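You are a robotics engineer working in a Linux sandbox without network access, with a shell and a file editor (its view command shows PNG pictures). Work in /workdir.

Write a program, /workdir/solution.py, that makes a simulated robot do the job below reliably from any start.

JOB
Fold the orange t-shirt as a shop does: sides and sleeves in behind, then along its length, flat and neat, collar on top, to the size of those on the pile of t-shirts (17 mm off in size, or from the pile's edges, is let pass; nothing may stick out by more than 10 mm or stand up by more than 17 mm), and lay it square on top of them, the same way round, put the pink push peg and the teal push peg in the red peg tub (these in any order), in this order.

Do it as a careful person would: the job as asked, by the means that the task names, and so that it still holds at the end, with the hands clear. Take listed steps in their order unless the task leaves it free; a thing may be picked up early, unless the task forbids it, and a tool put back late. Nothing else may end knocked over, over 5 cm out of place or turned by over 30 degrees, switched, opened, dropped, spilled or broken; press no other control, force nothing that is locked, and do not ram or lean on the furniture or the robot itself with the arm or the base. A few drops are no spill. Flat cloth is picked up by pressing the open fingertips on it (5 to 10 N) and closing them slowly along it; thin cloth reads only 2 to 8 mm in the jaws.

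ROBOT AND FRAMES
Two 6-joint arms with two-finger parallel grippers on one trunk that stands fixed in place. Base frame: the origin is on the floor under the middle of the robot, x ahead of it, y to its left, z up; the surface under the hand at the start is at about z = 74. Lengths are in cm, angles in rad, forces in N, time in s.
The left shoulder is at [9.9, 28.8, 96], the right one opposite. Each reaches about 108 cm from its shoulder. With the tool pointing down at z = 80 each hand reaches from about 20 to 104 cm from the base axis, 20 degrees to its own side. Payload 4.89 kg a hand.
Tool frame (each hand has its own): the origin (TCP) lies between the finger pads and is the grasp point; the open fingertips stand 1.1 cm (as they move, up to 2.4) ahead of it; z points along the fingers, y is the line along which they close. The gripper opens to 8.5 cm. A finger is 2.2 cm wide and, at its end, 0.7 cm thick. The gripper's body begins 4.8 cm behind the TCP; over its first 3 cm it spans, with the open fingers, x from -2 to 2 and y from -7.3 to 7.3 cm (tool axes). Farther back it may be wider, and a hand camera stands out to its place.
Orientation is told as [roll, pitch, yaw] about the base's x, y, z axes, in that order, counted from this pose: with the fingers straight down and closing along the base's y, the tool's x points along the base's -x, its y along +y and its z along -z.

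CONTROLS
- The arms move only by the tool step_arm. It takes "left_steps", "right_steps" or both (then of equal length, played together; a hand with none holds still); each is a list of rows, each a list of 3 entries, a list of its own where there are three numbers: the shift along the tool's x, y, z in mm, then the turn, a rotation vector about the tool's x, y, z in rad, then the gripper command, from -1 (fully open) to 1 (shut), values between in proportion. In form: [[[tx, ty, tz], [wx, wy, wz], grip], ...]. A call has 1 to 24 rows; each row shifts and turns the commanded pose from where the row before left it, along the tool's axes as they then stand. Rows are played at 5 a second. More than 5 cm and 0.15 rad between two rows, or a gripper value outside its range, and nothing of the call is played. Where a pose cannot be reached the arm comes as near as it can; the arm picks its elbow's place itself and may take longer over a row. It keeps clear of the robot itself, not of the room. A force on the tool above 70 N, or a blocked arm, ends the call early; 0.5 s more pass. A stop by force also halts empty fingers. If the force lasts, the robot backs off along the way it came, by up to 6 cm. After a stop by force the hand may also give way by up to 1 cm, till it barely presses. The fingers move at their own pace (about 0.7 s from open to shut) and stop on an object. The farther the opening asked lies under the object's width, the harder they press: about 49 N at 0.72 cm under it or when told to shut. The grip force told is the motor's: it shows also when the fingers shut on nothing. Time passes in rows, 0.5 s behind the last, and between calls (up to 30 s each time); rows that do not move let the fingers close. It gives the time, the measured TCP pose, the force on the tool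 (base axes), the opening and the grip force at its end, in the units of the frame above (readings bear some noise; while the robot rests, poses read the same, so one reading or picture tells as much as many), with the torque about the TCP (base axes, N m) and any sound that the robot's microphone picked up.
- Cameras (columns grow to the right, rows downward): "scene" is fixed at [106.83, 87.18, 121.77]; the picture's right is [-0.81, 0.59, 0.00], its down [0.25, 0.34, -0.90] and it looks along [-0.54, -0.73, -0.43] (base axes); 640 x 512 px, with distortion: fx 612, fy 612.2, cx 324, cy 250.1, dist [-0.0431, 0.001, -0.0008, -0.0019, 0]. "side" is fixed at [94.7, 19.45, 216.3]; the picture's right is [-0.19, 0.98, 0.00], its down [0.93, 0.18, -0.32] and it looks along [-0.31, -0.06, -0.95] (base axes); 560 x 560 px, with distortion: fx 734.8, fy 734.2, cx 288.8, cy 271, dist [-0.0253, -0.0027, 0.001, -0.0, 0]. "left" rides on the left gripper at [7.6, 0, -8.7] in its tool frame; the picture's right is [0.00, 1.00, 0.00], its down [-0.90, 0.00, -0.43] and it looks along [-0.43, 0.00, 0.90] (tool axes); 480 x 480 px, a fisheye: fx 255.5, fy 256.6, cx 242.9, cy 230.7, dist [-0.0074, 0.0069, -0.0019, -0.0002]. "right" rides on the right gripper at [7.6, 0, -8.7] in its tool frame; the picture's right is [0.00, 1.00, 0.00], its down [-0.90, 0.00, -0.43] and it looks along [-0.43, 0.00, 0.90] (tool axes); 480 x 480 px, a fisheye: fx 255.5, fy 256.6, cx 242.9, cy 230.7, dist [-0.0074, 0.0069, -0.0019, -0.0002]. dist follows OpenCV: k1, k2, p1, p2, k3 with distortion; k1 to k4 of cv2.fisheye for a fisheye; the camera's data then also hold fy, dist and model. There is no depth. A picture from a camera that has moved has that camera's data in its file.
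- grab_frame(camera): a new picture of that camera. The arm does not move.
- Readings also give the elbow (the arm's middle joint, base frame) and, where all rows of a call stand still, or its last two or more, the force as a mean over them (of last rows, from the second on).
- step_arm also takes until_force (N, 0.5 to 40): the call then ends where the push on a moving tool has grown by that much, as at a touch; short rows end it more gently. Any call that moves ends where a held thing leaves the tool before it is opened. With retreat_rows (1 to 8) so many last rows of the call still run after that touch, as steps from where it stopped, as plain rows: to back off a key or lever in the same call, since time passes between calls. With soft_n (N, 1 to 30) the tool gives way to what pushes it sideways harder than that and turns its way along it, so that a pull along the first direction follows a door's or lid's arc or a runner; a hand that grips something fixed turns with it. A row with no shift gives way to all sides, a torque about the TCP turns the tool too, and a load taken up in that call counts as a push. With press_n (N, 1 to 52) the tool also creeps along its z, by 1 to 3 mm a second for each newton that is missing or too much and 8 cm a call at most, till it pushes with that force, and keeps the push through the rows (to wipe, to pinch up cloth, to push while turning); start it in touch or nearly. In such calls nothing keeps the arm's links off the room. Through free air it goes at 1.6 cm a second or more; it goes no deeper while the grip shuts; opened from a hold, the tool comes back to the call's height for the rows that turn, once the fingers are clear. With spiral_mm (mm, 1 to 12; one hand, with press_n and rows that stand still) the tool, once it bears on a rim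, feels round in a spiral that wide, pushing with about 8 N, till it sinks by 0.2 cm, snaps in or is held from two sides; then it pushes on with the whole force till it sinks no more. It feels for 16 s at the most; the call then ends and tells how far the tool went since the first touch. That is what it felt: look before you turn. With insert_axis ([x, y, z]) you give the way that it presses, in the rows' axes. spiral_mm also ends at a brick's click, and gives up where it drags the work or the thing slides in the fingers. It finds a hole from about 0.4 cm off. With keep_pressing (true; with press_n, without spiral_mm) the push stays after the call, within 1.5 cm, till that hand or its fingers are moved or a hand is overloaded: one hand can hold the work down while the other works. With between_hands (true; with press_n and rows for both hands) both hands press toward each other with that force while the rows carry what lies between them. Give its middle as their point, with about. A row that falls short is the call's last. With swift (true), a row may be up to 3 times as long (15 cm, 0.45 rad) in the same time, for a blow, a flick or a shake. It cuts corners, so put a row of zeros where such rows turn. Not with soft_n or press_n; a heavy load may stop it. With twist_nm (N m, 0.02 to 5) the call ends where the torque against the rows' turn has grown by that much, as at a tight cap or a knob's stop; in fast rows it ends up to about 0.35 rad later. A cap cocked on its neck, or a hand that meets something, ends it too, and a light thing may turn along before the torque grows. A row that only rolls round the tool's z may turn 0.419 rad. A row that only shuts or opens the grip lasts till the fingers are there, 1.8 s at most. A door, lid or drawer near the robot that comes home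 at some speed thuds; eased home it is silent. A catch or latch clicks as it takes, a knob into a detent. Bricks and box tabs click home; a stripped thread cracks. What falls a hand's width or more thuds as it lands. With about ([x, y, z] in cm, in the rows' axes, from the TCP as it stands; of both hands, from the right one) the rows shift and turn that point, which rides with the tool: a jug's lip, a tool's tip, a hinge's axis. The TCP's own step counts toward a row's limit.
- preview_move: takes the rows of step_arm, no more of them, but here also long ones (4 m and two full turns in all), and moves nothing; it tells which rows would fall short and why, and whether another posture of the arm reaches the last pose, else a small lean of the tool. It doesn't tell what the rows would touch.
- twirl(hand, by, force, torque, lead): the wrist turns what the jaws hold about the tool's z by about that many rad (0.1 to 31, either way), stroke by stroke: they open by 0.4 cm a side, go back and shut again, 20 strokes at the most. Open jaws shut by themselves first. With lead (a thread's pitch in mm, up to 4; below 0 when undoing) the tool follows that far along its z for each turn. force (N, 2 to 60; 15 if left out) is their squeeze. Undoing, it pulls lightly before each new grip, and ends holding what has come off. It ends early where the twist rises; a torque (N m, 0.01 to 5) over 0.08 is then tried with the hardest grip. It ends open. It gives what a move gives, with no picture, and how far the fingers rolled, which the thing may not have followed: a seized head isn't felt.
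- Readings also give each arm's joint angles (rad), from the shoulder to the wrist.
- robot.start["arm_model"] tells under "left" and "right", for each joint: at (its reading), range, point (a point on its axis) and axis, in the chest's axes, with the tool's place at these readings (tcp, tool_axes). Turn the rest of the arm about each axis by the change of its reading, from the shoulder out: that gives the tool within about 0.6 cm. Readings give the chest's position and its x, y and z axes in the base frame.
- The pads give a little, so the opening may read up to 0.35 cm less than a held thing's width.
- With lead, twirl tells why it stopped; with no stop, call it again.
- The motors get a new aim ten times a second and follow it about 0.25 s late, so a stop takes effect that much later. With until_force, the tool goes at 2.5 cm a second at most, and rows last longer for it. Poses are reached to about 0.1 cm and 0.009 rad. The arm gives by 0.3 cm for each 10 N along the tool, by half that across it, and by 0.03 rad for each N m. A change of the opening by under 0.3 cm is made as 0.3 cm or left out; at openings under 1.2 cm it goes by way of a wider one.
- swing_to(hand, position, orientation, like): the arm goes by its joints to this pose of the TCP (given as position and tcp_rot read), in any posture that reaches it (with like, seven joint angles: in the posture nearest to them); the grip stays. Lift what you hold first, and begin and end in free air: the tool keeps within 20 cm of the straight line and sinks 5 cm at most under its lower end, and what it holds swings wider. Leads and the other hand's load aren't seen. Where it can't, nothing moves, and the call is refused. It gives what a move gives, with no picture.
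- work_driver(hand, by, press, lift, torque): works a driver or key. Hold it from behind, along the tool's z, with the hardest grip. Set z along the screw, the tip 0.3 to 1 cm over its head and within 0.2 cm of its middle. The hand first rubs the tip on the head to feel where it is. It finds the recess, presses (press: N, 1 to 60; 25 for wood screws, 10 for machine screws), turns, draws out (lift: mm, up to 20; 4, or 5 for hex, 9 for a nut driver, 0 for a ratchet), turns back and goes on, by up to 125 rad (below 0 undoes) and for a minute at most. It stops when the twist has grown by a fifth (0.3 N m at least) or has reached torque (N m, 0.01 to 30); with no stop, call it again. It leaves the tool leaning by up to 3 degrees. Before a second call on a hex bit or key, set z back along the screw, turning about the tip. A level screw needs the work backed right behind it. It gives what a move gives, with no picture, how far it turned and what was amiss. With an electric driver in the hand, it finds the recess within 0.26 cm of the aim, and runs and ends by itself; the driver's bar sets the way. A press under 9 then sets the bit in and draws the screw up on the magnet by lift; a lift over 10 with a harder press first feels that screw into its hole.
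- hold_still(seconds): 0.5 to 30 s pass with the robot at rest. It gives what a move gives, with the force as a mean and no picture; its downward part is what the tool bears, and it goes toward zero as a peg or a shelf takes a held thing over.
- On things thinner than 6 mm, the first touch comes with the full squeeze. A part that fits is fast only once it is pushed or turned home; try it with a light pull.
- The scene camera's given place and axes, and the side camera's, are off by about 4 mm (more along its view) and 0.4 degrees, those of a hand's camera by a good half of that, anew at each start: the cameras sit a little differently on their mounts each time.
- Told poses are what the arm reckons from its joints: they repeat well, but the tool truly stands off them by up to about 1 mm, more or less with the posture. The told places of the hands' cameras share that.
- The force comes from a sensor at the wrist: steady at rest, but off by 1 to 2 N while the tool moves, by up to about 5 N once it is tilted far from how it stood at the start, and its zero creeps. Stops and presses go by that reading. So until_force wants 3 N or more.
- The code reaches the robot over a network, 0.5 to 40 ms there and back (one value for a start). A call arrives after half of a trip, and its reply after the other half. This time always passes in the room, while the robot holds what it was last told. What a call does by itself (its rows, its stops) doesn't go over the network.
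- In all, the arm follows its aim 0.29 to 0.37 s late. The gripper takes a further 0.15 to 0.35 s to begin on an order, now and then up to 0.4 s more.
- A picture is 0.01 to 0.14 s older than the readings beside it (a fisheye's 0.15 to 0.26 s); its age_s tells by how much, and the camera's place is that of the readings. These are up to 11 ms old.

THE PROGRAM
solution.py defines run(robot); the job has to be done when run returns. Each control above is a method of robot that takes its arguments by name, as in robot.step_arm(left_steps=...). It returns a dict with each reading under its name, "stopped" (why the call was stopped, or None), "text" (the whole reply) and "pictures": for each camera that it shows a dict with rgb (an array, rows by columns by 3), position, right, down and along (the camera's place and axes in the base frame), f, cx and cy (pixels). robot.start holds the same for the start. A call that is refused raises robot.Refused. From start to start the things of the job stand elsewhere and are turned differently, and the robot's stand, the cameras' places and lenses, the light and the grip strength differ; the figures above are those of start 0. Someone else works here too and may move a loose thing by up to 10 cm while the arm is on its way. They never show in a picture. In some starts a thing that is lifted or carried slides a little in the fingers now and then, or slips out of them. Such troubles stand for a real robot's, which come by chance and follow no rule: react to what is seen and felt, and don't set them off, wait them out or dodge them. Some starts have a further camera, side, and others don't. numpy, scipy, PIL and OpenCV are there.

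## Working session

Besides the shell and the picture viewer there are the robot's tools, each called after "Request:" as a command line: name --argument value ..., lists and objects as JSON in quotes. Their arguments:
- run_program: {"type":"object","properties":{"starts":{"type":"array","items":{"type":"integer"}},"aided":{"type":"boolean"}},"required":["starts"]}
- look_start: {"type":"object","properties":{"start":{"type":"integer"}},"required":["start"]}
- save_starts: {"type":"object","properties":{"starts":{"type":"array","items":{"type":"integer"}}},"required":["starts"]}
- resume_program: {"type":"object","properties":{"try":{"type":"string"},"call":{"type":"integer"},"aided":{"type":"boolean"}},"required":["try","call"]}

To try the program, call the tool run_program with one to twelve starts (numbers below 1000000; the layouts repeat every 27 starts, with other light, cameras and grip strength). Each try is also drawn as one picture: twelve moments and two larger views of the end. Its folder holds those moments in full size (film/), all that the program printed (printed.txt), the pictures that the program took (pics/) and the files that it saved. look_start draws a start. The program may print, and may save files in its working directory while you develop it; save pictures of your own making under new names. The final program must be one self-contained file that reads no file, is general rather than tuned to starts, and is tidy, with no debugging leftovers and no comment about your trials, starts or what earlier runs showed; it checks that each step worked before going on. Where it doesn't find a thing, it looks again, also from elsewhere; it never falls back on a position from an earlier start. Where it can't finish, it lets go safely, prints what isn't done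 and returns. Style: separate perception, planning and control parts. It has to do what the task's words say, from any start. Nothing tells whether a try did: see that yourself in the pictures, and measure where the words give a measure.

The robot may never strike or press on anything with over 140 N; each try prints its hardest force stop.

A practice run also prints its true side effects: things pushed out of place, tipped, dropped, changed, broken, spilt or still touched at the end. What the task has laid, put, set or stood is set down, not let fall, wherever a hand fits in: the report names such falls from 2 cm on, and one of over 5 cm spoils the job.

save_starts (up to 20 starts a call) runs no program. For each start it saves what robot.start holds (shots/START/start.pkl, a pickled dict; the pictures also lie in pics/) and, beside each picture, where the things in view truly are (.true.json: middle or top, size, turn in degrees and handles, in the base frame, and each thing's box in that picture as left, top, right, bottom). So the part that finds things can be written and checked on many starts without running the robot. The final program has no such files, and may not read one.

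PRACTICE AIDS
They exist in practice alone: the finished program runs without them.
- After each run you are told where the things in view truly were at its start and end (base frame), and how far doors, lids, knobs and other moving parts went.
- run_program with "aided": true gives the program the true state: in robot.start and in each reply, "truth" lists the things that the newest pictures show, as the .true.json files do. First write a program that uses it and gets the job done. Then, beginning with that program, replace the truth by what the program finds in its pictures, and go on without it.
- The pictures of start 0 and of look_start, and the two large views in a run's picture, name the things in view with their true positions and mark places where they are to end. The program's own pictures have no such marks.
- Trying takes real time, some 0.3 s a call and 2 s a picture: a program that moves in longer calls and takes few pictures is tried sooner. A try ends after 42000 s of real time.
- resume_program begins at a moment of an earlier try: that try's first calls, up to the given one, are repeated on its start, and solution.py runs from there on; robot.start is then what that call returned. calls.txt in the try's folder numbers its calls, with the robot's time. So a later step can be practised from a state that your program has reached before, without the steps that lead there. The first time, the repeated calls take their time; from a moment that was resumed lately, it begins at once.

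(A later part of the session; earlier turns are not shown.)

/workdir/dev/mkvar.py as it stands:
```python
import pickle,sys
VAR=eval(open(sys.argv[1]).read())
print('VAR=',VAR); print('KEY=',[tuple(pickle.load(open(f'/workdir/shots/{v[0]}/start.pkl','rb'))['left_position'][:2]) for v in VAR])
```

```bash
cd /workdir; ls; ls src dev; wc -l src/*; cat dev/build.sh; cat dev/v10.txt
```

```text
__pycache__
dev
pics
runs
shots
solution.py
src
start0
view
dev:
build.sh
cols.py
e1.py
e2.py
e3.py
e4.py
e5.py
e6.py
e7.py
e8.py
fake.py
fake2.py
fake3.py
fd0.py
fold0.py
gap1.py
gap2.py
geo.py
kin.py
lay0.py
layouts.py
lib0.py
map.py
mkvar.py
mo.py
mont.py
old
plan1.py
reach1.py
see1.py
sub.py
tops.py
tops2.py
tv.py
v10.txt
v9.txt
x_dry.py

src:
a_base.py
b_see.py
c_arm.py
d_fold.py
e_plan.py
f_arms.py
g_job.py
x_dev.py
  126 src/a_base.py
  194 src/b_see.py
  180 src/c_arm.py
  149 src/d_fold.py
  163 src/e_plan.py
  135 src/f_arms.py
  357 src/g_job.py
   49 src/x_dev.py
 1353 total
#!/bin/bash
# build.sh [variants file] [extra source]
cd /workdir; { cat src/[a-g]_*.py src/x_dev.py; if [ -n "$1" ]; then python3 dev/mkvar.py $1; else echo 'VAR=[];KEY=[]'; fi; [ -n "$2" ] && cat $2; } > solution.py; python3 -m py_compile solution.py && wc -l solution.py
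[(5,{}),
(32,dict(B=dict(inset=-1.0),C=dict(inset=-1.0),T=dict(bite=.8))),
(59,dict(B=dict(along=1,inset=.3,roll=.0),C=dict(inset=-1.4,jaws=3.2),T=dict(last=-.3))),
(0,dict(B=dict(jaws=2.0,roll=.7),C=dict(jaws=2.0,pitch=.8),T=dict(low=2.2))),
(20,dict(B=dict(high=.5,track=[(1,3),(1,8)]),C=dict(end=4.5,track=[(1,3),(1,7)]),T=dict(bite=-.5))),
(13,dict(B=dict(inset=-1.6,jaws=3.2),C=dict(hem=42.4),T=dict(pitch=.73,bite=.4))),
(7,dict(B=dict(track=[(3,0),(6,0),(7,4),(7,8)],wide=3.6),C=dict(track=[(3,0),(6,0),(7,4),(7,8)],wide=3.6),T=dict(track=[(2,0),(4.5,0),(5,4),(4,9)]))),
(17,dict(B=dict(along=-1,inset=0,roll=.3),C=dict(hem=42.4,inset=-.7),T=dict(pitch=1.0))),
(24,dict(B=dict(inset=-.7,jaws=2.2,up=0),C=dict(inset=-.7,jaws=2.2),T=dict(pitch=.9,bite=.5))),
(2,dict(A=dict(a=9.5),B=dict(inset=-.7,up=3.5),C=dict(side=3.0,inset=-.5),T=dict(side=2.2))),
(9,dict(A=dict(jaws=2.6,a=9.7),B=dict(inset=-1.0,roll=0),C=dict(inset=-1.0,pitch=0.2),T=dict(pitch=1.0,drag=2))),
(1,dict(B=dict(inset=-.5,jaws=2.0,end=2.5),C=dict(inset=-.5,jaws=2.0,hem=43),T=dict(pitch=.9,bite=1)))]
```

```bash
cd /workdir; cat src/a_base.py src/b_see.py
```

```text
"""Folds a t-shirt, lays it on the pile and puts two pegs in their tub.

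The shirt is lifted by one fold line and laid on its face with the collar just over the table's edge,
the other side is turned in and the hem is laid on the collar. Both hands then take all layers at
the table's edge and lay the packet front up on the pile, which is slid into their reach and back
if need be. Lengths are in cm, angles in rad.
"""
from collections import namedtuple
from contextlib import suppress
from functools import partial
from itertools import product

import cv2
import numpy as np
from scipy.optimize import least_squares
from scipy.spatial import cKDTree
from scipy.spatial.transform import Rotation
from scipy.stats import theilslopes

HANDS = ("left", "right")
SIDE = {"left": 1, "right": -1}
OTHER = {"left": "right", "right": "left"}
UP = np.array([0.0, 0.0, 1.0])
UPRIGHT = np.zeros(3)
TABLE = 74.0
TIP = 2.4            # shut fingertips ahead of the TCP
WIDE = 8.5           # full opening

# The shirt's outline: u from the hem to the collar, v from its middle line.
HALF_SHIRT = np.array([(0, 16.65), (26, 16.6), (24.8, 20.4), (34.7, 25.3), (42.6, 9.5), (45, 5.5), (43.3, 0)])
SHIRT = np.vstack([HALF_SHIRT, HALF_SHIRT[-2::-1] * (1, -1)])
FOLD = 9.4           # side folds, from the middle line

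# low and high are the heights between which a thing's colour shows, top is its whole height.
Kind = namedtuple("Kind", "colour length width low high top")
KINDS = {"pile": Kind("blue", 22.9, 18.9, 5.0, 5.6, 6.2), "tub": Kind("red", 14.0, 13.0, 0.5, 4.9, 5.0),
         "pink peg": Kind("pink", 9.0, 2.0, 0.1, 1.6, 1.7), "teal peg": Kind("teal", 9.0, 2.0, 0.1, 1.6, 1.7)}
TOPPED_PILE = Kind("orange", 22.5, 18.7, 6.6, 8.0, 9.0)
PEGS = ("pink peg", "teal peg")


class Trouble(Exception):
    """A step cannot be done, or did not work."""


class Lost(Trouble):
    """A hand no longer holds its load."""


# ================================================================ geometry

def heading(yaw):
    return np.array([np.cos(yaw), np.sin(yaw), 0.0])


def bearing(vector):
    return float(np.arctan2(vector[1], vector[0]))


def wrap(angle, period=2 * np.pi):
    return (angle + period / 2) % period - period / 2


def turned(axis, angle):
    return Rotation.from_rotvec(angle * axis).as_matrix()


class Frame:
    """A level frame: u runs along its yaw, v to the left of that."""

    def __init__(self, origin, yaw, z=TABLE):
        self.o = np.array([origin[0], origin[1], z], float)
        self.yaw = float(yaw)
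        self.u = heading(yaw)
        self.v = heading(yaw + np.pi / 2)

    def at(self, u, v=0.0, z=0.0):
        return self.o + u * self.u + v * self.v + z * UP

    def moved(self, u, v=0.0, turn=0.0):
        return Frame(self.at(u, v), self.yaw + turn, self.o[2])

    def world(self, points):
        points = np.asarray(points, float)
        return self.o[:2] + points[..., :1] * self.u[:2] + points[..., 1:2] * self.v[:2]

    def local(self, points):
        return (np.asarray(points, float)[..., :2] - self.o[:2]) @ np.array([self.u[:2], self.v[:2]]).T


class Box(namedtuple("Box", "frame length width top")):
    """An upright box on the table, with its frame in the middle."""

    def outline(self):
        return self.frame.world(np.array([(1, 1), (-1, 1), (-1, -1), (1, -1)]) * (self.length / 2, self.width / 2))

    def distance(self, points):
        beside = np.maximum(abs(self.frame.local(points)) - (self.length / 2, self.width / 2), 0)
        above = np.maximum(points[..., 2] - TABLE - self.top, 0) if points.shape[-1] > 2 else 0
        return np.hypot(np.linalg.norm(beside, axis=-1), above)


def along_outline(outline, spacing=1.0):
    return np.vstack([np.linspace(a, b, int(np.linalg.norm(b - a) / spacing) + 1, endpoint=False)
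                      for a, b in zip(outline, np.roll(outline, -1, 0))])


def hull(points):
    return cv2.convexHull(np.asarray(points, np.float32))[:, 0]


def room(outline, boxes):
    """Least distance between a polygon and some boxes; zero where they overlap."""
    border, polygon = along_outline(outline), np.asarray(outline, np.float32)
    return min((0.0 if cv2.pointPolygonTest(polygon, box.frame.o[:2].tolist(), False) > 0 else box.distance(border).min()
                for box in boxes), default=np.inf)


def displacement(box, other):
    """How far a box is from another; a turn counts with the way of a point 12 cm from its middle."""
    return np.linalg.norm(box.frame.o - other.frame.o) + 12 * abs(wrap(box.frame.yaw - other.frame.yaw, np.pi))


def half_folded(side):
    """Outline of the shirt with only this side still open."""
    return np.vstack([HALF_SHIRT, [(45, -5.5), (42.6, -FOLD), (0, -FOLD)]]) * (1, side)


# ================================================================ perception

# Hue from and to (degrees), least saturation and least brightness, with the table's colour taken as white.
COLOURS = {"orange": (9, 34, 0.36, 0.4), "red": (-13, 9, 0.45, 0.2), "pink": (-75, -14, 0.14, 0.4),
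           "teal": (160, 205, 0.35, 0.25), "blue": (207, 250, 0.4, 0.25)}


def pixel_rays(camera):
    """The direction in which each pixel of a fisheye looks, in the base frame."""
    rows, columns = np.indices(camera["rgb"].shape[:2])
    x, y = (columns - camera["cx"]) / camera["f"], (rows - camera["cy"]) / camera["fy"]
    radius = angle = np.maximum(np.hypot(x, y), 1e-9)
    for _ in range(3):
        angle = radius / np.polyval([*camera["dist"][::-1], 1], angle ** 2)
    local = np.dstack([x * np.sin(angle) / radius, y * np.sin(angle) / radius, np.cos(angle)])
    return local @ np.array([camera["right"], camera["down"], camera["along"]])


def grown(mask, pixels):
    return cv2.dilate(mask.astype(np.uint8), np.ones((2 * pixels + 1, 2 * pixels + 1), np.uint8)) > 0


class Picture:
    """A picture of a hand's camera, sorted by colour."""

    def __init__(self, camera):
        self.place = np.array(camera["position"], float)
        rays = pixel_rays(camera)
        self.slopes = rays[..., :2] / np.maximum(-rays[..., 2:], 1e-3)
        self.x, self.y = np.moveaxis(self.ground(Ellipsis, 0), -1, 0)
        self.near = (30 < self.x) & (self.x < 115) & (abs(self.y) < 74)
        rgb = cv2.GaussianBlur(np.asarray(camera["rgb"], np.float32), (0, 0), 0.6)
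        pale = self.near & (rgb.min(2) > 0.55 * rgb.max(2)) & (rgb.min(2) > 70)
        white = np.median(rgb[pale], 0) if pale.any() else np.float32([255, 255, 255])
        hue, self.saturation, self.value = cv2.split(cv2.cvtColor(rgb / white, cv2.COLOR_RGB2HSV))
        self.hue = (hue + 90) % 360 - 90
        self.table = (self.saturation < 0.3) & (self.value > 0.45)
        self.dark = self.value < 0.3

    def ground(self, pixels, height):
        """Where the rays of these pixels meet the level that lies this high over the table."""
        return self.place[:2] + self.slopes[pixels] * (self.place[2] - TABLE - height)

    def mask(self, colour):
        first, last, saturation, value = COLOURS[colour]
        return self.near & (first < self.hue) & (self.hue <= last) & (self.saturation > saturation) & (self.value > value)

    def blobs(self, mask, least=40):
        """The border pixels (rows, columns) of each patch of a mask, the largest first."""
        borders = cv2.findContours(mask.astype(np.uint8), cv2.RETR_EXTERNAL, cv2.CHAIN_APPROX_NONE)[0]
        borders = sorted((border for border in borders if cv2.contourArea(border) > least), key=cv2.contourArea, reverse=True)
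        return [(border[:, 0, 1], border[:, 0, 0]) for border in borders]


def table_edge(pictures):
    """Points of the table's near edge, as a frame on it that points across the table."""
    points = []
    for picture in pictures:
        beyond = grown(~picture.table & ~grown(picture.table | picture.dark, 1), 3)
        for pixels in picture.blobs(picture.table & picture.near, 5000):
            points.append(picture.ground(pixels, 0)[beyond[pixels]])
    x, y = np.vstack([*points, np.empty((0, 2))]).T
    cells = np.round(y / 2)
    nearest = np.array([(2 * cell, x[cells == cell].min()) for cell in np.unique(cells)]).reshape(-1, 2)
    support = [abs(nearest[:, 1] - value) < 1.2 for value in nearest[:, 1]]
    along = nearest[max(support, key=np.sum, default=[])]
    if len(along) < 18:
        raise Trouble("the table's edge is not seen")
    slope = theilslopes(along[:, 1], along[:, 0])[0]
    return Frame((np.median(along[:, 1] - slope * along[:, 0]), 0), -np.arctan(slope))


def find_box(pictures, name, kind):
    """The patch of a kind's colour whose footprint has the kind's size, as a box."""
    found = []
    for picture in pictures:
        mask = picture.mask(kind.colour)
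        for pixels in picture.blobs(cv2.morphologyEx(mask.astype(np.uint8), cv2.MORPH_CLOSE, np.ones((5, 5), np.uint8))):
            area, footprint = cv2.intersectConvexConvex(*(hull(picture.ground(pixels, z)) for z in (kind.low, kind.high)))
            if area < 0.5 * kind.length * kind.width:
                continue
            centre, (length, width), degrees = cv2.minAreaRect(footprint)
            if width > length:
                length, width, degrees = width, length, degrees + 90
            error = max(abs(length - kind.length), abs(width - kind.width))
            box = Box(Frame(centre, wrap(np.radians(degrees), np.pi)), kind.length, kind.width, kind.top)
            filled = mask[box.distance(picture.ground(Ellipsis, kind.high)) == 0].mean()
            if error < 1.2 + 0.08 * kind.length and filled > 0.35:
                found.append((error - filled, box))
    if not found:
        raise Trouble(f"the {name} is not seen")
    return min(found, key=lambda pair: pair[0])[1]


def shows(picture, edge, kind, box):
    """Whether a kind's colour is seen within a box, and hardly at all around it."""
    mask = cv2.morphologyEx(picture.mask(kind.colour).astype(np.uint8), cv2.MORPH_OPEN, np.ones((3, 3), np.uint8)) > 0
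    mask &= edge.local(picture.ground(Ellipsis, kind.low))[..., 0] > 0
    off = np.min([box.distance(picture.ground(mask, z)) for z in (kind.low, kind.high)], axis=0)
    return np.sum(off < 0.9) > max(60, 0.9 * np.sum(off < 4))


def cloth_outline(pictures, edge, height, everywhere=False):
    """Points where the shirt borders on the bare table, or with everywhere on anything but the robot."""
    points = [np.empty((0, 2))]
    for picture in pictures:
        on_table = edge.local(picture.ground(Ellipsis, 0))[..., 0] > 0.4
        beside = ~grown(picture.dark & (picture.saturation < 0.5), 2) if everywhere else grown(picture.table, 2)
        for pixels in picture.blobs(picture.mask("orange") & on_table, 600):
            points.append(picture.ground(pixels, height)[(beside & ~grown(~on_table, 2))[pixels]])
    return np.vstack(points)


def align(points, outline, guess):
    """The frame near a guess in which the outline fits the points, and the share of it that is then met."""
    if len(points) < 100:
        return guess, 0.0
    model = along_outline(outline, 0.05)
    tree, sample = cKDTree(model), points[::max(1, len(points) // 500)]
    middle = model.mean(0)

    def frame(change):
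        return guess.moved(*(middle + change[:2]), change[2] / 20).moved(*-middle)

    change = np.zeros(3)
    for scale in (3.0, 0.4):
        change = least_squares(lambda c: tree.query(frame(c).local(sample))[0], change,
                               loss="cauchy", f_scale=scale, diff_step=None, xtol=1e-3, ftol=1e-4).x
    met = cKDTree(frame(change).local(points)).query(model[::10])[0] < 0.8
    return frame(change), float(met.mean())


def follows(points, outline):
    """Whether most of the points lie on an outline."""
    return np.sum(cKDTree(along_outline(outline, 0.2)).query(points)[0] > 1.5) <= 0.3 * len(points)


def find_shirt(points):
    """The frame of the shirt as it lies spread out."""
    if len(points) >= 100:
        centre = (points.min(0) + points.max(0)) / 2
        frame, met = max((align(points, SHIRT, Frame(centre, yaw).moved(-22.5)) for yaw in (-0.5, 0, 0.5)), key=lambda fit: fit[1])
        if met > 0.6:
            return frame
    raise Trouble("the shirt is not seen lying flat with its collar away")


def straight_edge(points, frame, span, offset, play=3.0):
    """The edge that runs along a frame's u within the span, near v = offset, as a line v(u)."""
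    u, v = frame.local(points).T
    near = (span[0] < u) & (u < span[1]) & (abs(v - offset) < play)
    cells = np.floor(2 * u[near])
    seen = np.unique(cells)
    if len(seen) < span[1] - span[0]:
        raise Trouble("an edge of the shirt is not where it should be")
    places, middles = (seen + 0.5) / 2, np.array([np.median(v[near][cells == cell]) for cell in seen])
    slope = theilslopes(middles, places)[0]
    return np.poly1d([slope, np.median(middles - slope * places)])


def on_line(frame, line):
    return frame.moved(0, line(0), np.arctan(line[1]))


def end_edge(points, frame):
    """The edge across the frame's origin, as a line u(v)."""
    return -straight_edge(points, frame.moved(0, 0, np.pi / 2), (-7.5, 7.5), 0)


# The open side's distance from the middle line at the hem, and a frame on the cuff whose v points out of the cloth.
HalfFolded = namedtuple("HalfFolded", "frame side hem cuff")
# A frame in the middle of one end, that end as a line u(v), and the width as a line w(u).
Strip = namedtuple("Strip", "frame end width")


def measure_half_folded(points, guess, side):
    frame, met = align(points, half_folded(side), guess)
    if met < 0.4:
        raise Trouble("the shirt did not come down flat")
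    frame = on_line(frame, straight_edge(points, frame, (2, 36), -side * FOLD)).moved(0, side * FOLD)
    frame = frame.moved(end_edge(points, frame)(0))
    hem = side * straight_edge(points, frame, (0.8, 6), side * 15, 3.5)(2.2)
    inner, outer = HALF_SHIRT[2:4] * (1, side)
    cuff = frame.moved(*(inner + outer) / 2, bearing(side * (outer - inner)))
    return HalfFolded(frame, side, hem, on_line(cuff, straight_edge(points, cuff, (-3.5, 3.5), 0)))


def measure_strip(points, guess, length):
    left, right = (straight_edge(points, guess, (2, length), side * FOLD) for side in (1, -1))
    frame = on_line(guess, (left + right) / 2)
    end = end_edge(points, frame)
    return Strip(frame.moved(end(0)), end - end(0), left - right)
```

```bash
cd /workdir; cat src/c_arm.py src/d_fold.py
```

```text
# ================================================================ planning: the arms

STRETCH = 80.0       # shoulder to wrist, with the elbow still bent
TWIST = 2.95         # travel of the last joint to either side


class Pose(namedtuple("Pose", "tip yaw tilt width")):
    """A hand: place of the shut fingertips, yaw (the camera is behind it, the jaws close across it),
    tilt (a level vector: where the fingers point, times their angle) and opening."""

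    @classmethod
    def from_axes(cls, tip, axes, width, near_yaw):
        tilt = heading(bearing(axes[:, 2])) * np.arccos(np.clip(-axes[2, 2], -1, 1))
        yaw = bearing(turned(np.cross(UP, tilt), 1) @ -axes[:, 0])
        return cls(tip, near_yaw + wrap(yaw - near_yaw), tilt, width)

    def axes(self):
        (x, y, _), ahead = self.tilt, heading(self.yaw)
        return turned(np.array([y, -x, 0]), 1) @ np.column_stack([-ahead, heading(self.yaw + np.pi / 2), -UP])

    def blend(self, other, share):
        return Pose(*(a + share * (b - a) for a, b in zip(self, other)))

    def shifted(self, vector):
        return self._replace(tip=self.tip + vector)

    def opened(self, width):
        return self._replace(width=width)

    def heel(self):
        """How far the fingertips' corners stand below their middle."""
        return 1.1 * abs(np.sin(self.tilt @ heading(self.yaw))) * UP


def shortening(width):
    """How far open fingertips stand behind shut ones."""
    return 1.3 * (width / WIDE) ** 2.3


def shoulder(hand):
    return np.array([6.0, 42.0 * SIDE[hand], 96.0])


def outward(hand, point):
    return heading(bearing(point - shoulder(hand)))


def distance(hand, point):
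    return float(np.linalg.norm((point - shoulder(hand))[:2]))


def nearer_hand(point):
    return min(HANDS, key=lambda hand: distance(hand, point))


Posture = namedtuple("Posture", "stretch twist plane links")


def posture(hand, pose):
    """Solves the arm for a pose; links are capsules (end, end, radius)."""
    side, base = SIDE[hand], shoulder(hand)
    x, y, z = pose.axes().T
    tcp = pose.tip - TIP * z
    wrist = tcp - 24.2 * z
    plane = bearing(wrist - base) + side * np.arcsin(min(13.4 / distance(hand, wrist), 1))
    ahead, normal = heading(plane), side * heading(plane + np.pi / 2)
    hinge = side * np.cross(z, normal)
    hinge /= np.linalg.norm(hinge)
    knuckle = wrist - 10 * hinge
    forearm = knuckle + 12.7 * normal
    out, rise = (forearm - base) @ ahead, forearm[2] - base[2]
    stretch = np.hypot(out, rise)
    lift = np.arctan2(rise, out) + np.arccos(min((stretch ** 2 + 42.5 ** 2 - 39.2 ** 2) / (85 * stretch), 1))
    elbow = base + 42.5 * (np.cos(lift) * ahead + np.sin(lift) * UP)
    links = [(base - 13.8 * normal, elbow - 13.8 * normal, 5.6), (elbow - 13.8 * normal, elbow + 2 * normal, 6.0),
             (elbow, forearm, 4.3), (forearm + 3 * normal, knuckle, 4.2), (knuckle - 4 * hinge, wrist, 4.2),
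             (wrist - 4 * z, tcp - 8 * z, 4.2), (tcp - 8 * z, tcp + z, 2.5),
             (tcp - 7 * z - 5 * y, tcp - 7 * z + 5 * y, 2.2), (tcp - 10 * z - 6 * x, tcp - 9 * z + 8.5 * x, 2.2)]
    return Posture(stretch, np.arctan2(x @ np.cross(z, hinge), -x @ hinge), plane, links)


def arm_gap(left, right):
    share = np.linspace(0, 1, 9)[:, None]
    points = [np.vstack([a + share * (b - a) for a, b, _ in arm.links]) for arm in (left, right)]
    radii = [np.repeat([radius for _, _, radius in arm.links], 9) for arm in (left, right)]
    apart = np.linalg.norm(points[0][:, None] - points[1][None], axis=2)
    return float((apart - radii[0][:, None] - radii[1][None]).min())


def hand_room(pose, boxes):
    """Least distance of fingers, knuckles, body and camera, taken as balls, from some boxes."""
    half = pose.width / 2
    pairs = [(half + 0.1, -0.9 - shortening(pose.width), 0.8), (half + 1.0, -4.6, 1.4), (4.6 + 0.16 * half, -8.9, 1.9)]
    balls = np.array([(0, side * y, z, radius) for y, z, radius in pairs for side in (1, -1)]
                     + [(0, 0, -12, 4.0), (7.6, 0, -12.5, 2.6)])
    centres = pose.tip + balls[:, :3] @ pose.axes().T
    return min(((box.distance(centres) - balls[:, 3]).min() for box in boxes), default=np.inf)


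def interpolate(now, keys, step=4.6):
    """Poses of both hands, one row apart, from now through the keys (each hand -> Pose)."""
    path = [now]
    for key in keys:
        goal, rows = {**now, **key}, 1
        for hand in key:
            way, lean = (np.linalg.norm(a - b) for a, b in ((goal[hand].tip, now[hand].tip), (goal[hand].tilt, now[hand].tilt)))
            rows = max(rows, way / step, way / 4.6 + 0.5 * lean, np.hypot(goal[hand].yaw - now[hand].yaw, lean) / 0.135)
        rows = int(np.ceil(rows - 0.01))
        path += [{hand: now[hand].blend(goal[hand], (row + 1) / rows) for hand in HANDS} for row in range(rows)]
        now = goal
    return path


def fault(path, boxes=(), margin=0.0):
    """Why the arms cannot take up these pairs of poses, or None."""
    for poses in path:
        arms = [posture(hand, poses[hand]) for hand in HANDS]
        if any(arm.stretch > STRETCH + 1.3 or abs(arm.twist) > TWIST + 0.08 for arm in arms):
            return "a hand would get out of reach"
        if arm_gap(*arms) < 2.5 + margin:
            return "the arms would meet"
        if any(hand_room(pose, boxes) < 0.1 + 0.4 * margin for pose in poses.values()):
            return "a hand would knock against something"
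    return None


def reachable(hand, pose, level=False):
    """The pose, leant from the shoulder as far as the arm needs. With level, both fingertips stay equally high."""
    radial, plane = outward(hand, pose.tip), posture(hand, pose).plane
    skew = wrap(bearing(radial) - pose.yaw, np.pi)
    for extra in np.arange(0, 1.3, 0.025):
        yaw = pose.yaw + (np.clip(skew, -extra, extra) if level else 0)
        yaw = float(np.clip(yaw, plane - TWIST + 0.05, plane + TWIST - 0.05))
        tilt = pose.tilt + extra * radial
        if level:
            tilt = heading(yaw) * (pose.tilt @ heading(pose.yaw) + extra * np.sign(heading(yaw) @ radial))
        trial = Pose(pose.tip, yaw, tilt, pose.width)
        trial = trial.shifted(trial.heel())
        if posture(hand, trial).stretch <= STRETCH:
            if np.linalg.norm(tilt) > 1.0 or (tilt @ heading(yaw) > 0.7 and pose.tip[2] < TABLE + 5):
                break
            return trial
    raise Trouble(f"the {hand} hand cannot reach {np.round(pose.tip).tolist()}")


def fitted(poses, level=False):
    """Poses of both hands, leant as far as the arms need to get there and to stay clear of each other."""
    poses = {hand: reachable(hand, pose, level) for hand, pose in poses.items()}
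    arms = {hand: posture(hand, pose) for hand, pose in poses.items()}
    for _ in range(8):
        options = [(arm_gap(*arms.values()) + 0.15, None, None, None)]
        if options[0][0] > 5.0:
            break
        for hand, turn in product(HANDS, np.arange(0, 2 * np.pi, np.pi if level else np.pi / 2)):
            pose = poses[hand]._replace(tilt=poses[hand].tilt + 0.06 * heading(poses[hand].yaw + turn))
            arm = posture(hand, pose)
            if arm.stretch <= STRETCH and abs(arm.twist) <= TWIST and np.linalg.norm(pose.tilt) < 0.9:
                options.append((arm_gap(arm, arms[OTHER[hand]]), hand, pose, arm))
        _, hand, pose, arm = max(options, key=lambda option: option[0])
        if hand is None:
            break
        poses[hand], arms[hand] = pose.shifted(pose.heel() - poses[hand].heel()), arm
    return poses


def displaced(poses, vector):
    return fitted({hand: pose.shifted(vector - pose.heel()) for hand, pose in poses.items()})


def resting(hand):
    return Pose(np.array([52.0, 54.0 * SIDE[hand], TABLE + 28]), 0.0, UPRIGHT, WIDE)


def vantage(hand, point, height=26.0, width=WIDE):
    """A pose from which the hand's camera looks down on a point, from as near above it as the arm gets."""
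    tip = np.array([point[0] + 6.0, point[1], TABLE + height])
    tip -= outward(hand, tip) * max(0.0, distance(hand, tip) - 88)
    return reachable(hand, Pose(tip, 0.0, UPRIGHT, width))


# ================================================================ planning: the folds

SHOULDER_GRIP, HEM_GRIP = 40.6, 2.0
ON_TABLE = 40.0      # length of the turned shirt that stays on the table; the collar end hangs over the edge

# The hands take the cloth at grip and move by slide along inward as they close; the rest are lists of poses.
Fold = namedtuple("Fold", "grip inward slide lift lay release")
Transfer = namedtuple("Transfer", "approach close lift lay release")
Flip = namedtuple("Flip", "collar_hand side target")


def workable(boxes, make, *arguments):
    """The moves of a fold, or None if the arms cannot play them."""
    try:
        fold = make(*arguments)
        path = interpolate(displaced(fold.grip, 11 * UP), [fold.grip, *fold.lift, *fold.lay, *fold.release])
    except Trouble as e:  #D
        WHY.append(make.__name__+str(e)); return None  #D
    except Trouble:
        return None
    WHY.append(make.__name__+str(fault(path, boxes, 1.0)))  #D
    return None if fault(path, boxes, 1.0) else fold
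WHY=[]  #D


def letting_go(poses, width, way, track):
    """Opens the jaws where they are and takes them off the cloth along a track of (way, height)."""
    opened = {hand: pose.opened(width) for hand, pose in poses.items()}
    return [displaced(opened, along * way + height * UP) for along, height in [(0, 0.05), (0.05, 0.1), (0.1, 0.15), *track]]


def flip_moves(shirt, flip):
    """Lifts the shirt by one fold line, turns it round and lays it on its face with that side on top."""
    k = PAR['A']; line_v, jaws, roll, bulge, drag = k.get('a', 9.9), k.get('jaws', 3.2), k.get('roll', 0.4), k.get('bulge', 0.5), k.get('drag', 1.5)
    collar_hand, side, target = flip
    spin = SIDE[collar_hand]
    middle, (tip_u, tip_v) = (SHOULDER_GRIP + HEM_GRIP) / 2, HALF_SHIRT[3]
    first, last = shirt.yaw, wrap(target.yaw - np.pi) + spin * np.pi

    def both(pivot, yaw, z, trail=0.0, width=0.0, splay=0.0):
        line = Frame(pivot, yaw)
        tilt = side * trail * line.v
        return fitted({collar_hand: Pose(line.at(SHOULDER_GRIP - tip_u, 0, z), yaw - spin * np.pi, tilt - splay * line.u, width),
                       OTHER[collar_hand]: Pose(line.at(HEM_GRIP - tip_u, 0, z), yaw, tilt, width)}, width > 0)

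    length = tip_v + line_v - jaws / 2
    lift = [both(shirt.at(tip_u - back, side * (line_v - inward)), first, z) for back, inward, z in ((0, 2, 7), (1, 8, 20))]
    hung, landing = shirt.at(middle - 3, side * (line_v - 12)), target.at(tip_u, side * (tip_v + drag + 1))
    unturned = 0.25 * spin
    centre = landing - (tip_u - middle) * heading(last - unturned)
    for t in np.linspace(0, 1, 9):
        yaw = first + (last - unturned - first) * t
        pivot = hung + (centre - hung) * t ** 2 - (4 * np.sin(np.pi * t), 0, 0) + (tip_u - middle) * heading(yaw)
        lift.append(both(pivot, yaw, length + 2, splay=0.3 * t))
    lay = []
    for t in (0, 0.12, 0.25, 0.42, 0.6, 0.8, 0.92, 1):
        lead = bulge * np.sin(np.pi * t) ** 0.7
        across = tip_v - length * t - lead + drag * (1 - t) + 0.4 * t
        lay.append(both(target.at(tip_u, side * across), last - unturned * max(0, 0.8 - t / 0.3),
                        length * (1 - t) + lead / 2 + 1.3 * t, roll * t ** 2, splay=0.3 * (1 - t / 2)))
    grip = both(shirt.at(tip_u, side * line_v), first, 0.6, 0, jaws)
    return Fold(grip, -side * shirt.v, 0.0, lift, lay, letting_go(lay[-1], 2.2, -side * target.v, [(1.6, 2.5), (2, 8)]))


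def flap_moves(shirt, hem_hand):
    """Takes the open side by its hem corner and its cuff and turns it over onto the back."""
    k = PAR['B']; jaws, inset, roll, over, along = k.get('jaws', 2.6), k.get('inset', 0.0), k.get('roll', 0.5), k.get('over', 0.0), k.get('along', 0)
    peak, end, track, wide = k.get('peak', 0.9), k.get('end', 1.3), k.get('track', [(4.5, 1.2), (5.5, 4), (5.5, 8)]), k.get('wide', 2.6)
    frame, side = shirt.frame, shirt.side
    margin, taken = (inset + 0.6, 0) if along else (inset + 0.7 + jaws / 2, jaws / 2)
    skew = wrap(shirt.cuff.yaw - frame.yaw, np.pi)
    cuff_u, cuff_v = frame.local(shirt.cuff.at(side * k.get('up', 2.0), -margin))
    holds = {hem_hand: (2.2, shirt.hem - margin, 0.0), OTHER[hem_hand]: (cuff_u, side * cuff_v, skew)}
    yaw = wrap(frame.yaw - np.pi) + along * side * np.pi / 2

    def both(out, up, z, trail, width=0.0):
        poses = {}
        for hand, (u, v, turn) in holds.items():
            radius = v - taken - FOLD
            across = FOLD - over * (1 - out) / 2 + out * radius + (taken if width else 0)
            poses[hand] = Pose(frame.at(u, side * across, up * radius + z), yaw + turn * out, side * trail * roll * frame.v, width)
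        return fitted(poses, width > 0)

    lift = [both(0.85, 0.45 * peak, 0.3, 0.1), both(0.45, 0.85 * peak, 0.5, 0.3), both(0, peak, 0.8, 0.6)]
    high = k.get('high', 0)
    lay = [both(-0.45, 0.75 * peak, 1.0, 1), both(-0.8, max(high, 0.35 * peak), 1.1, 1), both(-np.sqrt(1 - high ** 2), high, end, 1)]
    return Fold(both(1, 0, 0.6, 0, jaws), -side * frame.v, taken, lift, lay, letting_go(lay[-1], wide, -side * frame.v, track))


def abreast(frame, u, z, spread, pitch=0.0, width=0.0, leans=(0.28, 0.28), skew=0.0):
    """Both hands side by side across a frame that points away from the robot, cameras outward.
    They pitch with the fingers toward u, and lean with the fingers toward each other."""
    poses = {}
    for (hand, side), lean in zip(SIDE.items(), leans):
        yaw = frame.yaw - side * np.pi / 2
        axes = turned(frame.v, -pitch) @ turned(frame.u, -side * lean) @ Pose(None, yaw, UPRIGHT, width).axes()
        poses[hand] = Pose.from_axes(frame.at(u + skew * side * spread, side * spread, z), axes, width, yaw)
    return fitted(poses, width > 0 and pitch == 0)


def halving_moves(strip):
    """Takes the hem and lays it on the collar end."""
    k = PAR['C']; jaws, inset, pitch, peak = k.get('jaws', 2.6), k.get('inset', 0.0), k.get('pitch', 0.65), k.get('peak', 0.85)
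    hem_end, track, end = k.get('hem', 41.4), k.get('track', [(3.5, 1.2), (4.5, 4), (4.5, 8)]), k.get('end', 1.9)
    away = Frame(strip.frame.o, wrap(strip.frame.yaw - np.pi))
    spread, margin = min(strip.width(1), 2 * FOLD) / 2 - k.get('side', 1.7), inset + 0.7 + jaws / 2
    crease = hem_end / 2
    radius = crease - margin - jaws / 2
    arc = [abreast(away, radius * np.cos(t) - crease, radius * np.sin(t) * (1 - (1 - peak) * abs(np.sin(t)) ** 0.5) + end * t / np.pi,
                   spread, pitch * min(1, t / 2.4), skew=strip.end[1] * (1 - t / np.pi))
           for t in np.radians([18, 42, 66, 90, 114, 138, 160, 180])]
    grip = abreast(away, -margin, 1.3, spread, 0, jaws, skew=strip.end[1])
    return Fold(grip, -away.u, jaws / 2, arc[:4], arc[4:], letting_go(arc[-1], k.get('wide', 2.6), -away.u, track))


def transfer_moves(packet, edge, pile, deeper=0.0):
    """Scoops up the packet's collar end at the table's edge, lets it hang and lays it front up on the pile."""
    k = PAR['T']; pitch, leans, drag, last = k.get('pitch', np.interp(edge.o[0], (41, 46), (0.67, 0.72))), k.get('leans', (0.2, 0.2)), k.get('drag', 3.5), k.get('last', 0.0)
    away = Frame(packet.frame.o, wrap(packet.frame.yaw - np.pi))
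    depth = edge.local(away.o)[0] / (away.u @ edge.u)
    away, skew = away.moved(-depth), np.tan(away.yaw - edge.yaw)
    spread = np.clip(packet.width(depth), 16.5, 20) / 2 - k.get('side', 1.2)

    def scoop(u, z, width):
        """The pose with the lower fingertip at this place, counted from the table's edge."""
        back = shortening(width)
        return abreast(away, u + back * np.sin(pitch) + width / 2 * np.cos(pitch), z - back * np.cos(pitch) + width / 2 * np.sin(pitch),
                       spread, pitch, width, leans, skew)

    low, bite = k.get('low', 3.0), k.get('bite', 0.0) + deeper
    approach = [scoop(-5.0, 0, WIDE), scoop(-4.3, -low, WIDE), scoop(-0.9, -low, WIDE)]
    close = [scoop(-0.6, -0.9, 6.5), scoop(-0.5, 0.5, 4.2), scoop(bite / 2 - 0.2, 0.7, 2.4), scoop(bite, 0.7, 1.2), *[scoop(bite, 0.7, 0.0)] * 3]
    length = depth - bite - 0.6
    top = Frame(pile.frame.o, pile.frame.yaw, TABLE + pile.top).moved(-11.2)
    lift = [abreast(away, depth - length * np.cos(t), 0.7 + length * np.sin(t), spread, pitch * (1 - t / 1.9), 0, leans) for t in (0.3, 0.7, 1.1, 1.5)]
    lift += [abreast(frame, u, z, spread, 0.15, 0, leans) for frame, u, z in ((away, depth, length + pile.top + 4), (top, -2.5, length + 4))]
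    lay = [abreast(top, -2.5, length - drag + 0.5, spread, 0.1, 0, leans)]
    for t in np.radians([80, 62, 44, 26, 12]):
        lay.append(abreast(top, (length - drag) * np.cos(t) - 0.5, (length - drag) * np.sin(t) + 1.2 * np.cos(t), spread, last * np.cos(t), 0, leans))
    lay.append(abreast(top, length - k.get('short', 0.6), k.get('end', 1.3), spread, last, 0, leans))
    release = letting_go(lay[-1], k.get('wide', 3.4), top.u, k.get('track', [(3.0, 1.2), (3.5, 4), (2.5, 9)]))
    return Transfer(approach, close, lift, lay, release)


def plan_flap(shirt, boxes):
    hands = sorted(HANDS, key=lambda hand: distance(hand, shirt.frame.at(2, shirt.side * 10)))
    return workable(boxes, flap_moves, shirt, hands[0]) or workable(boxes, flap_moves, shirt, hands[1])
```

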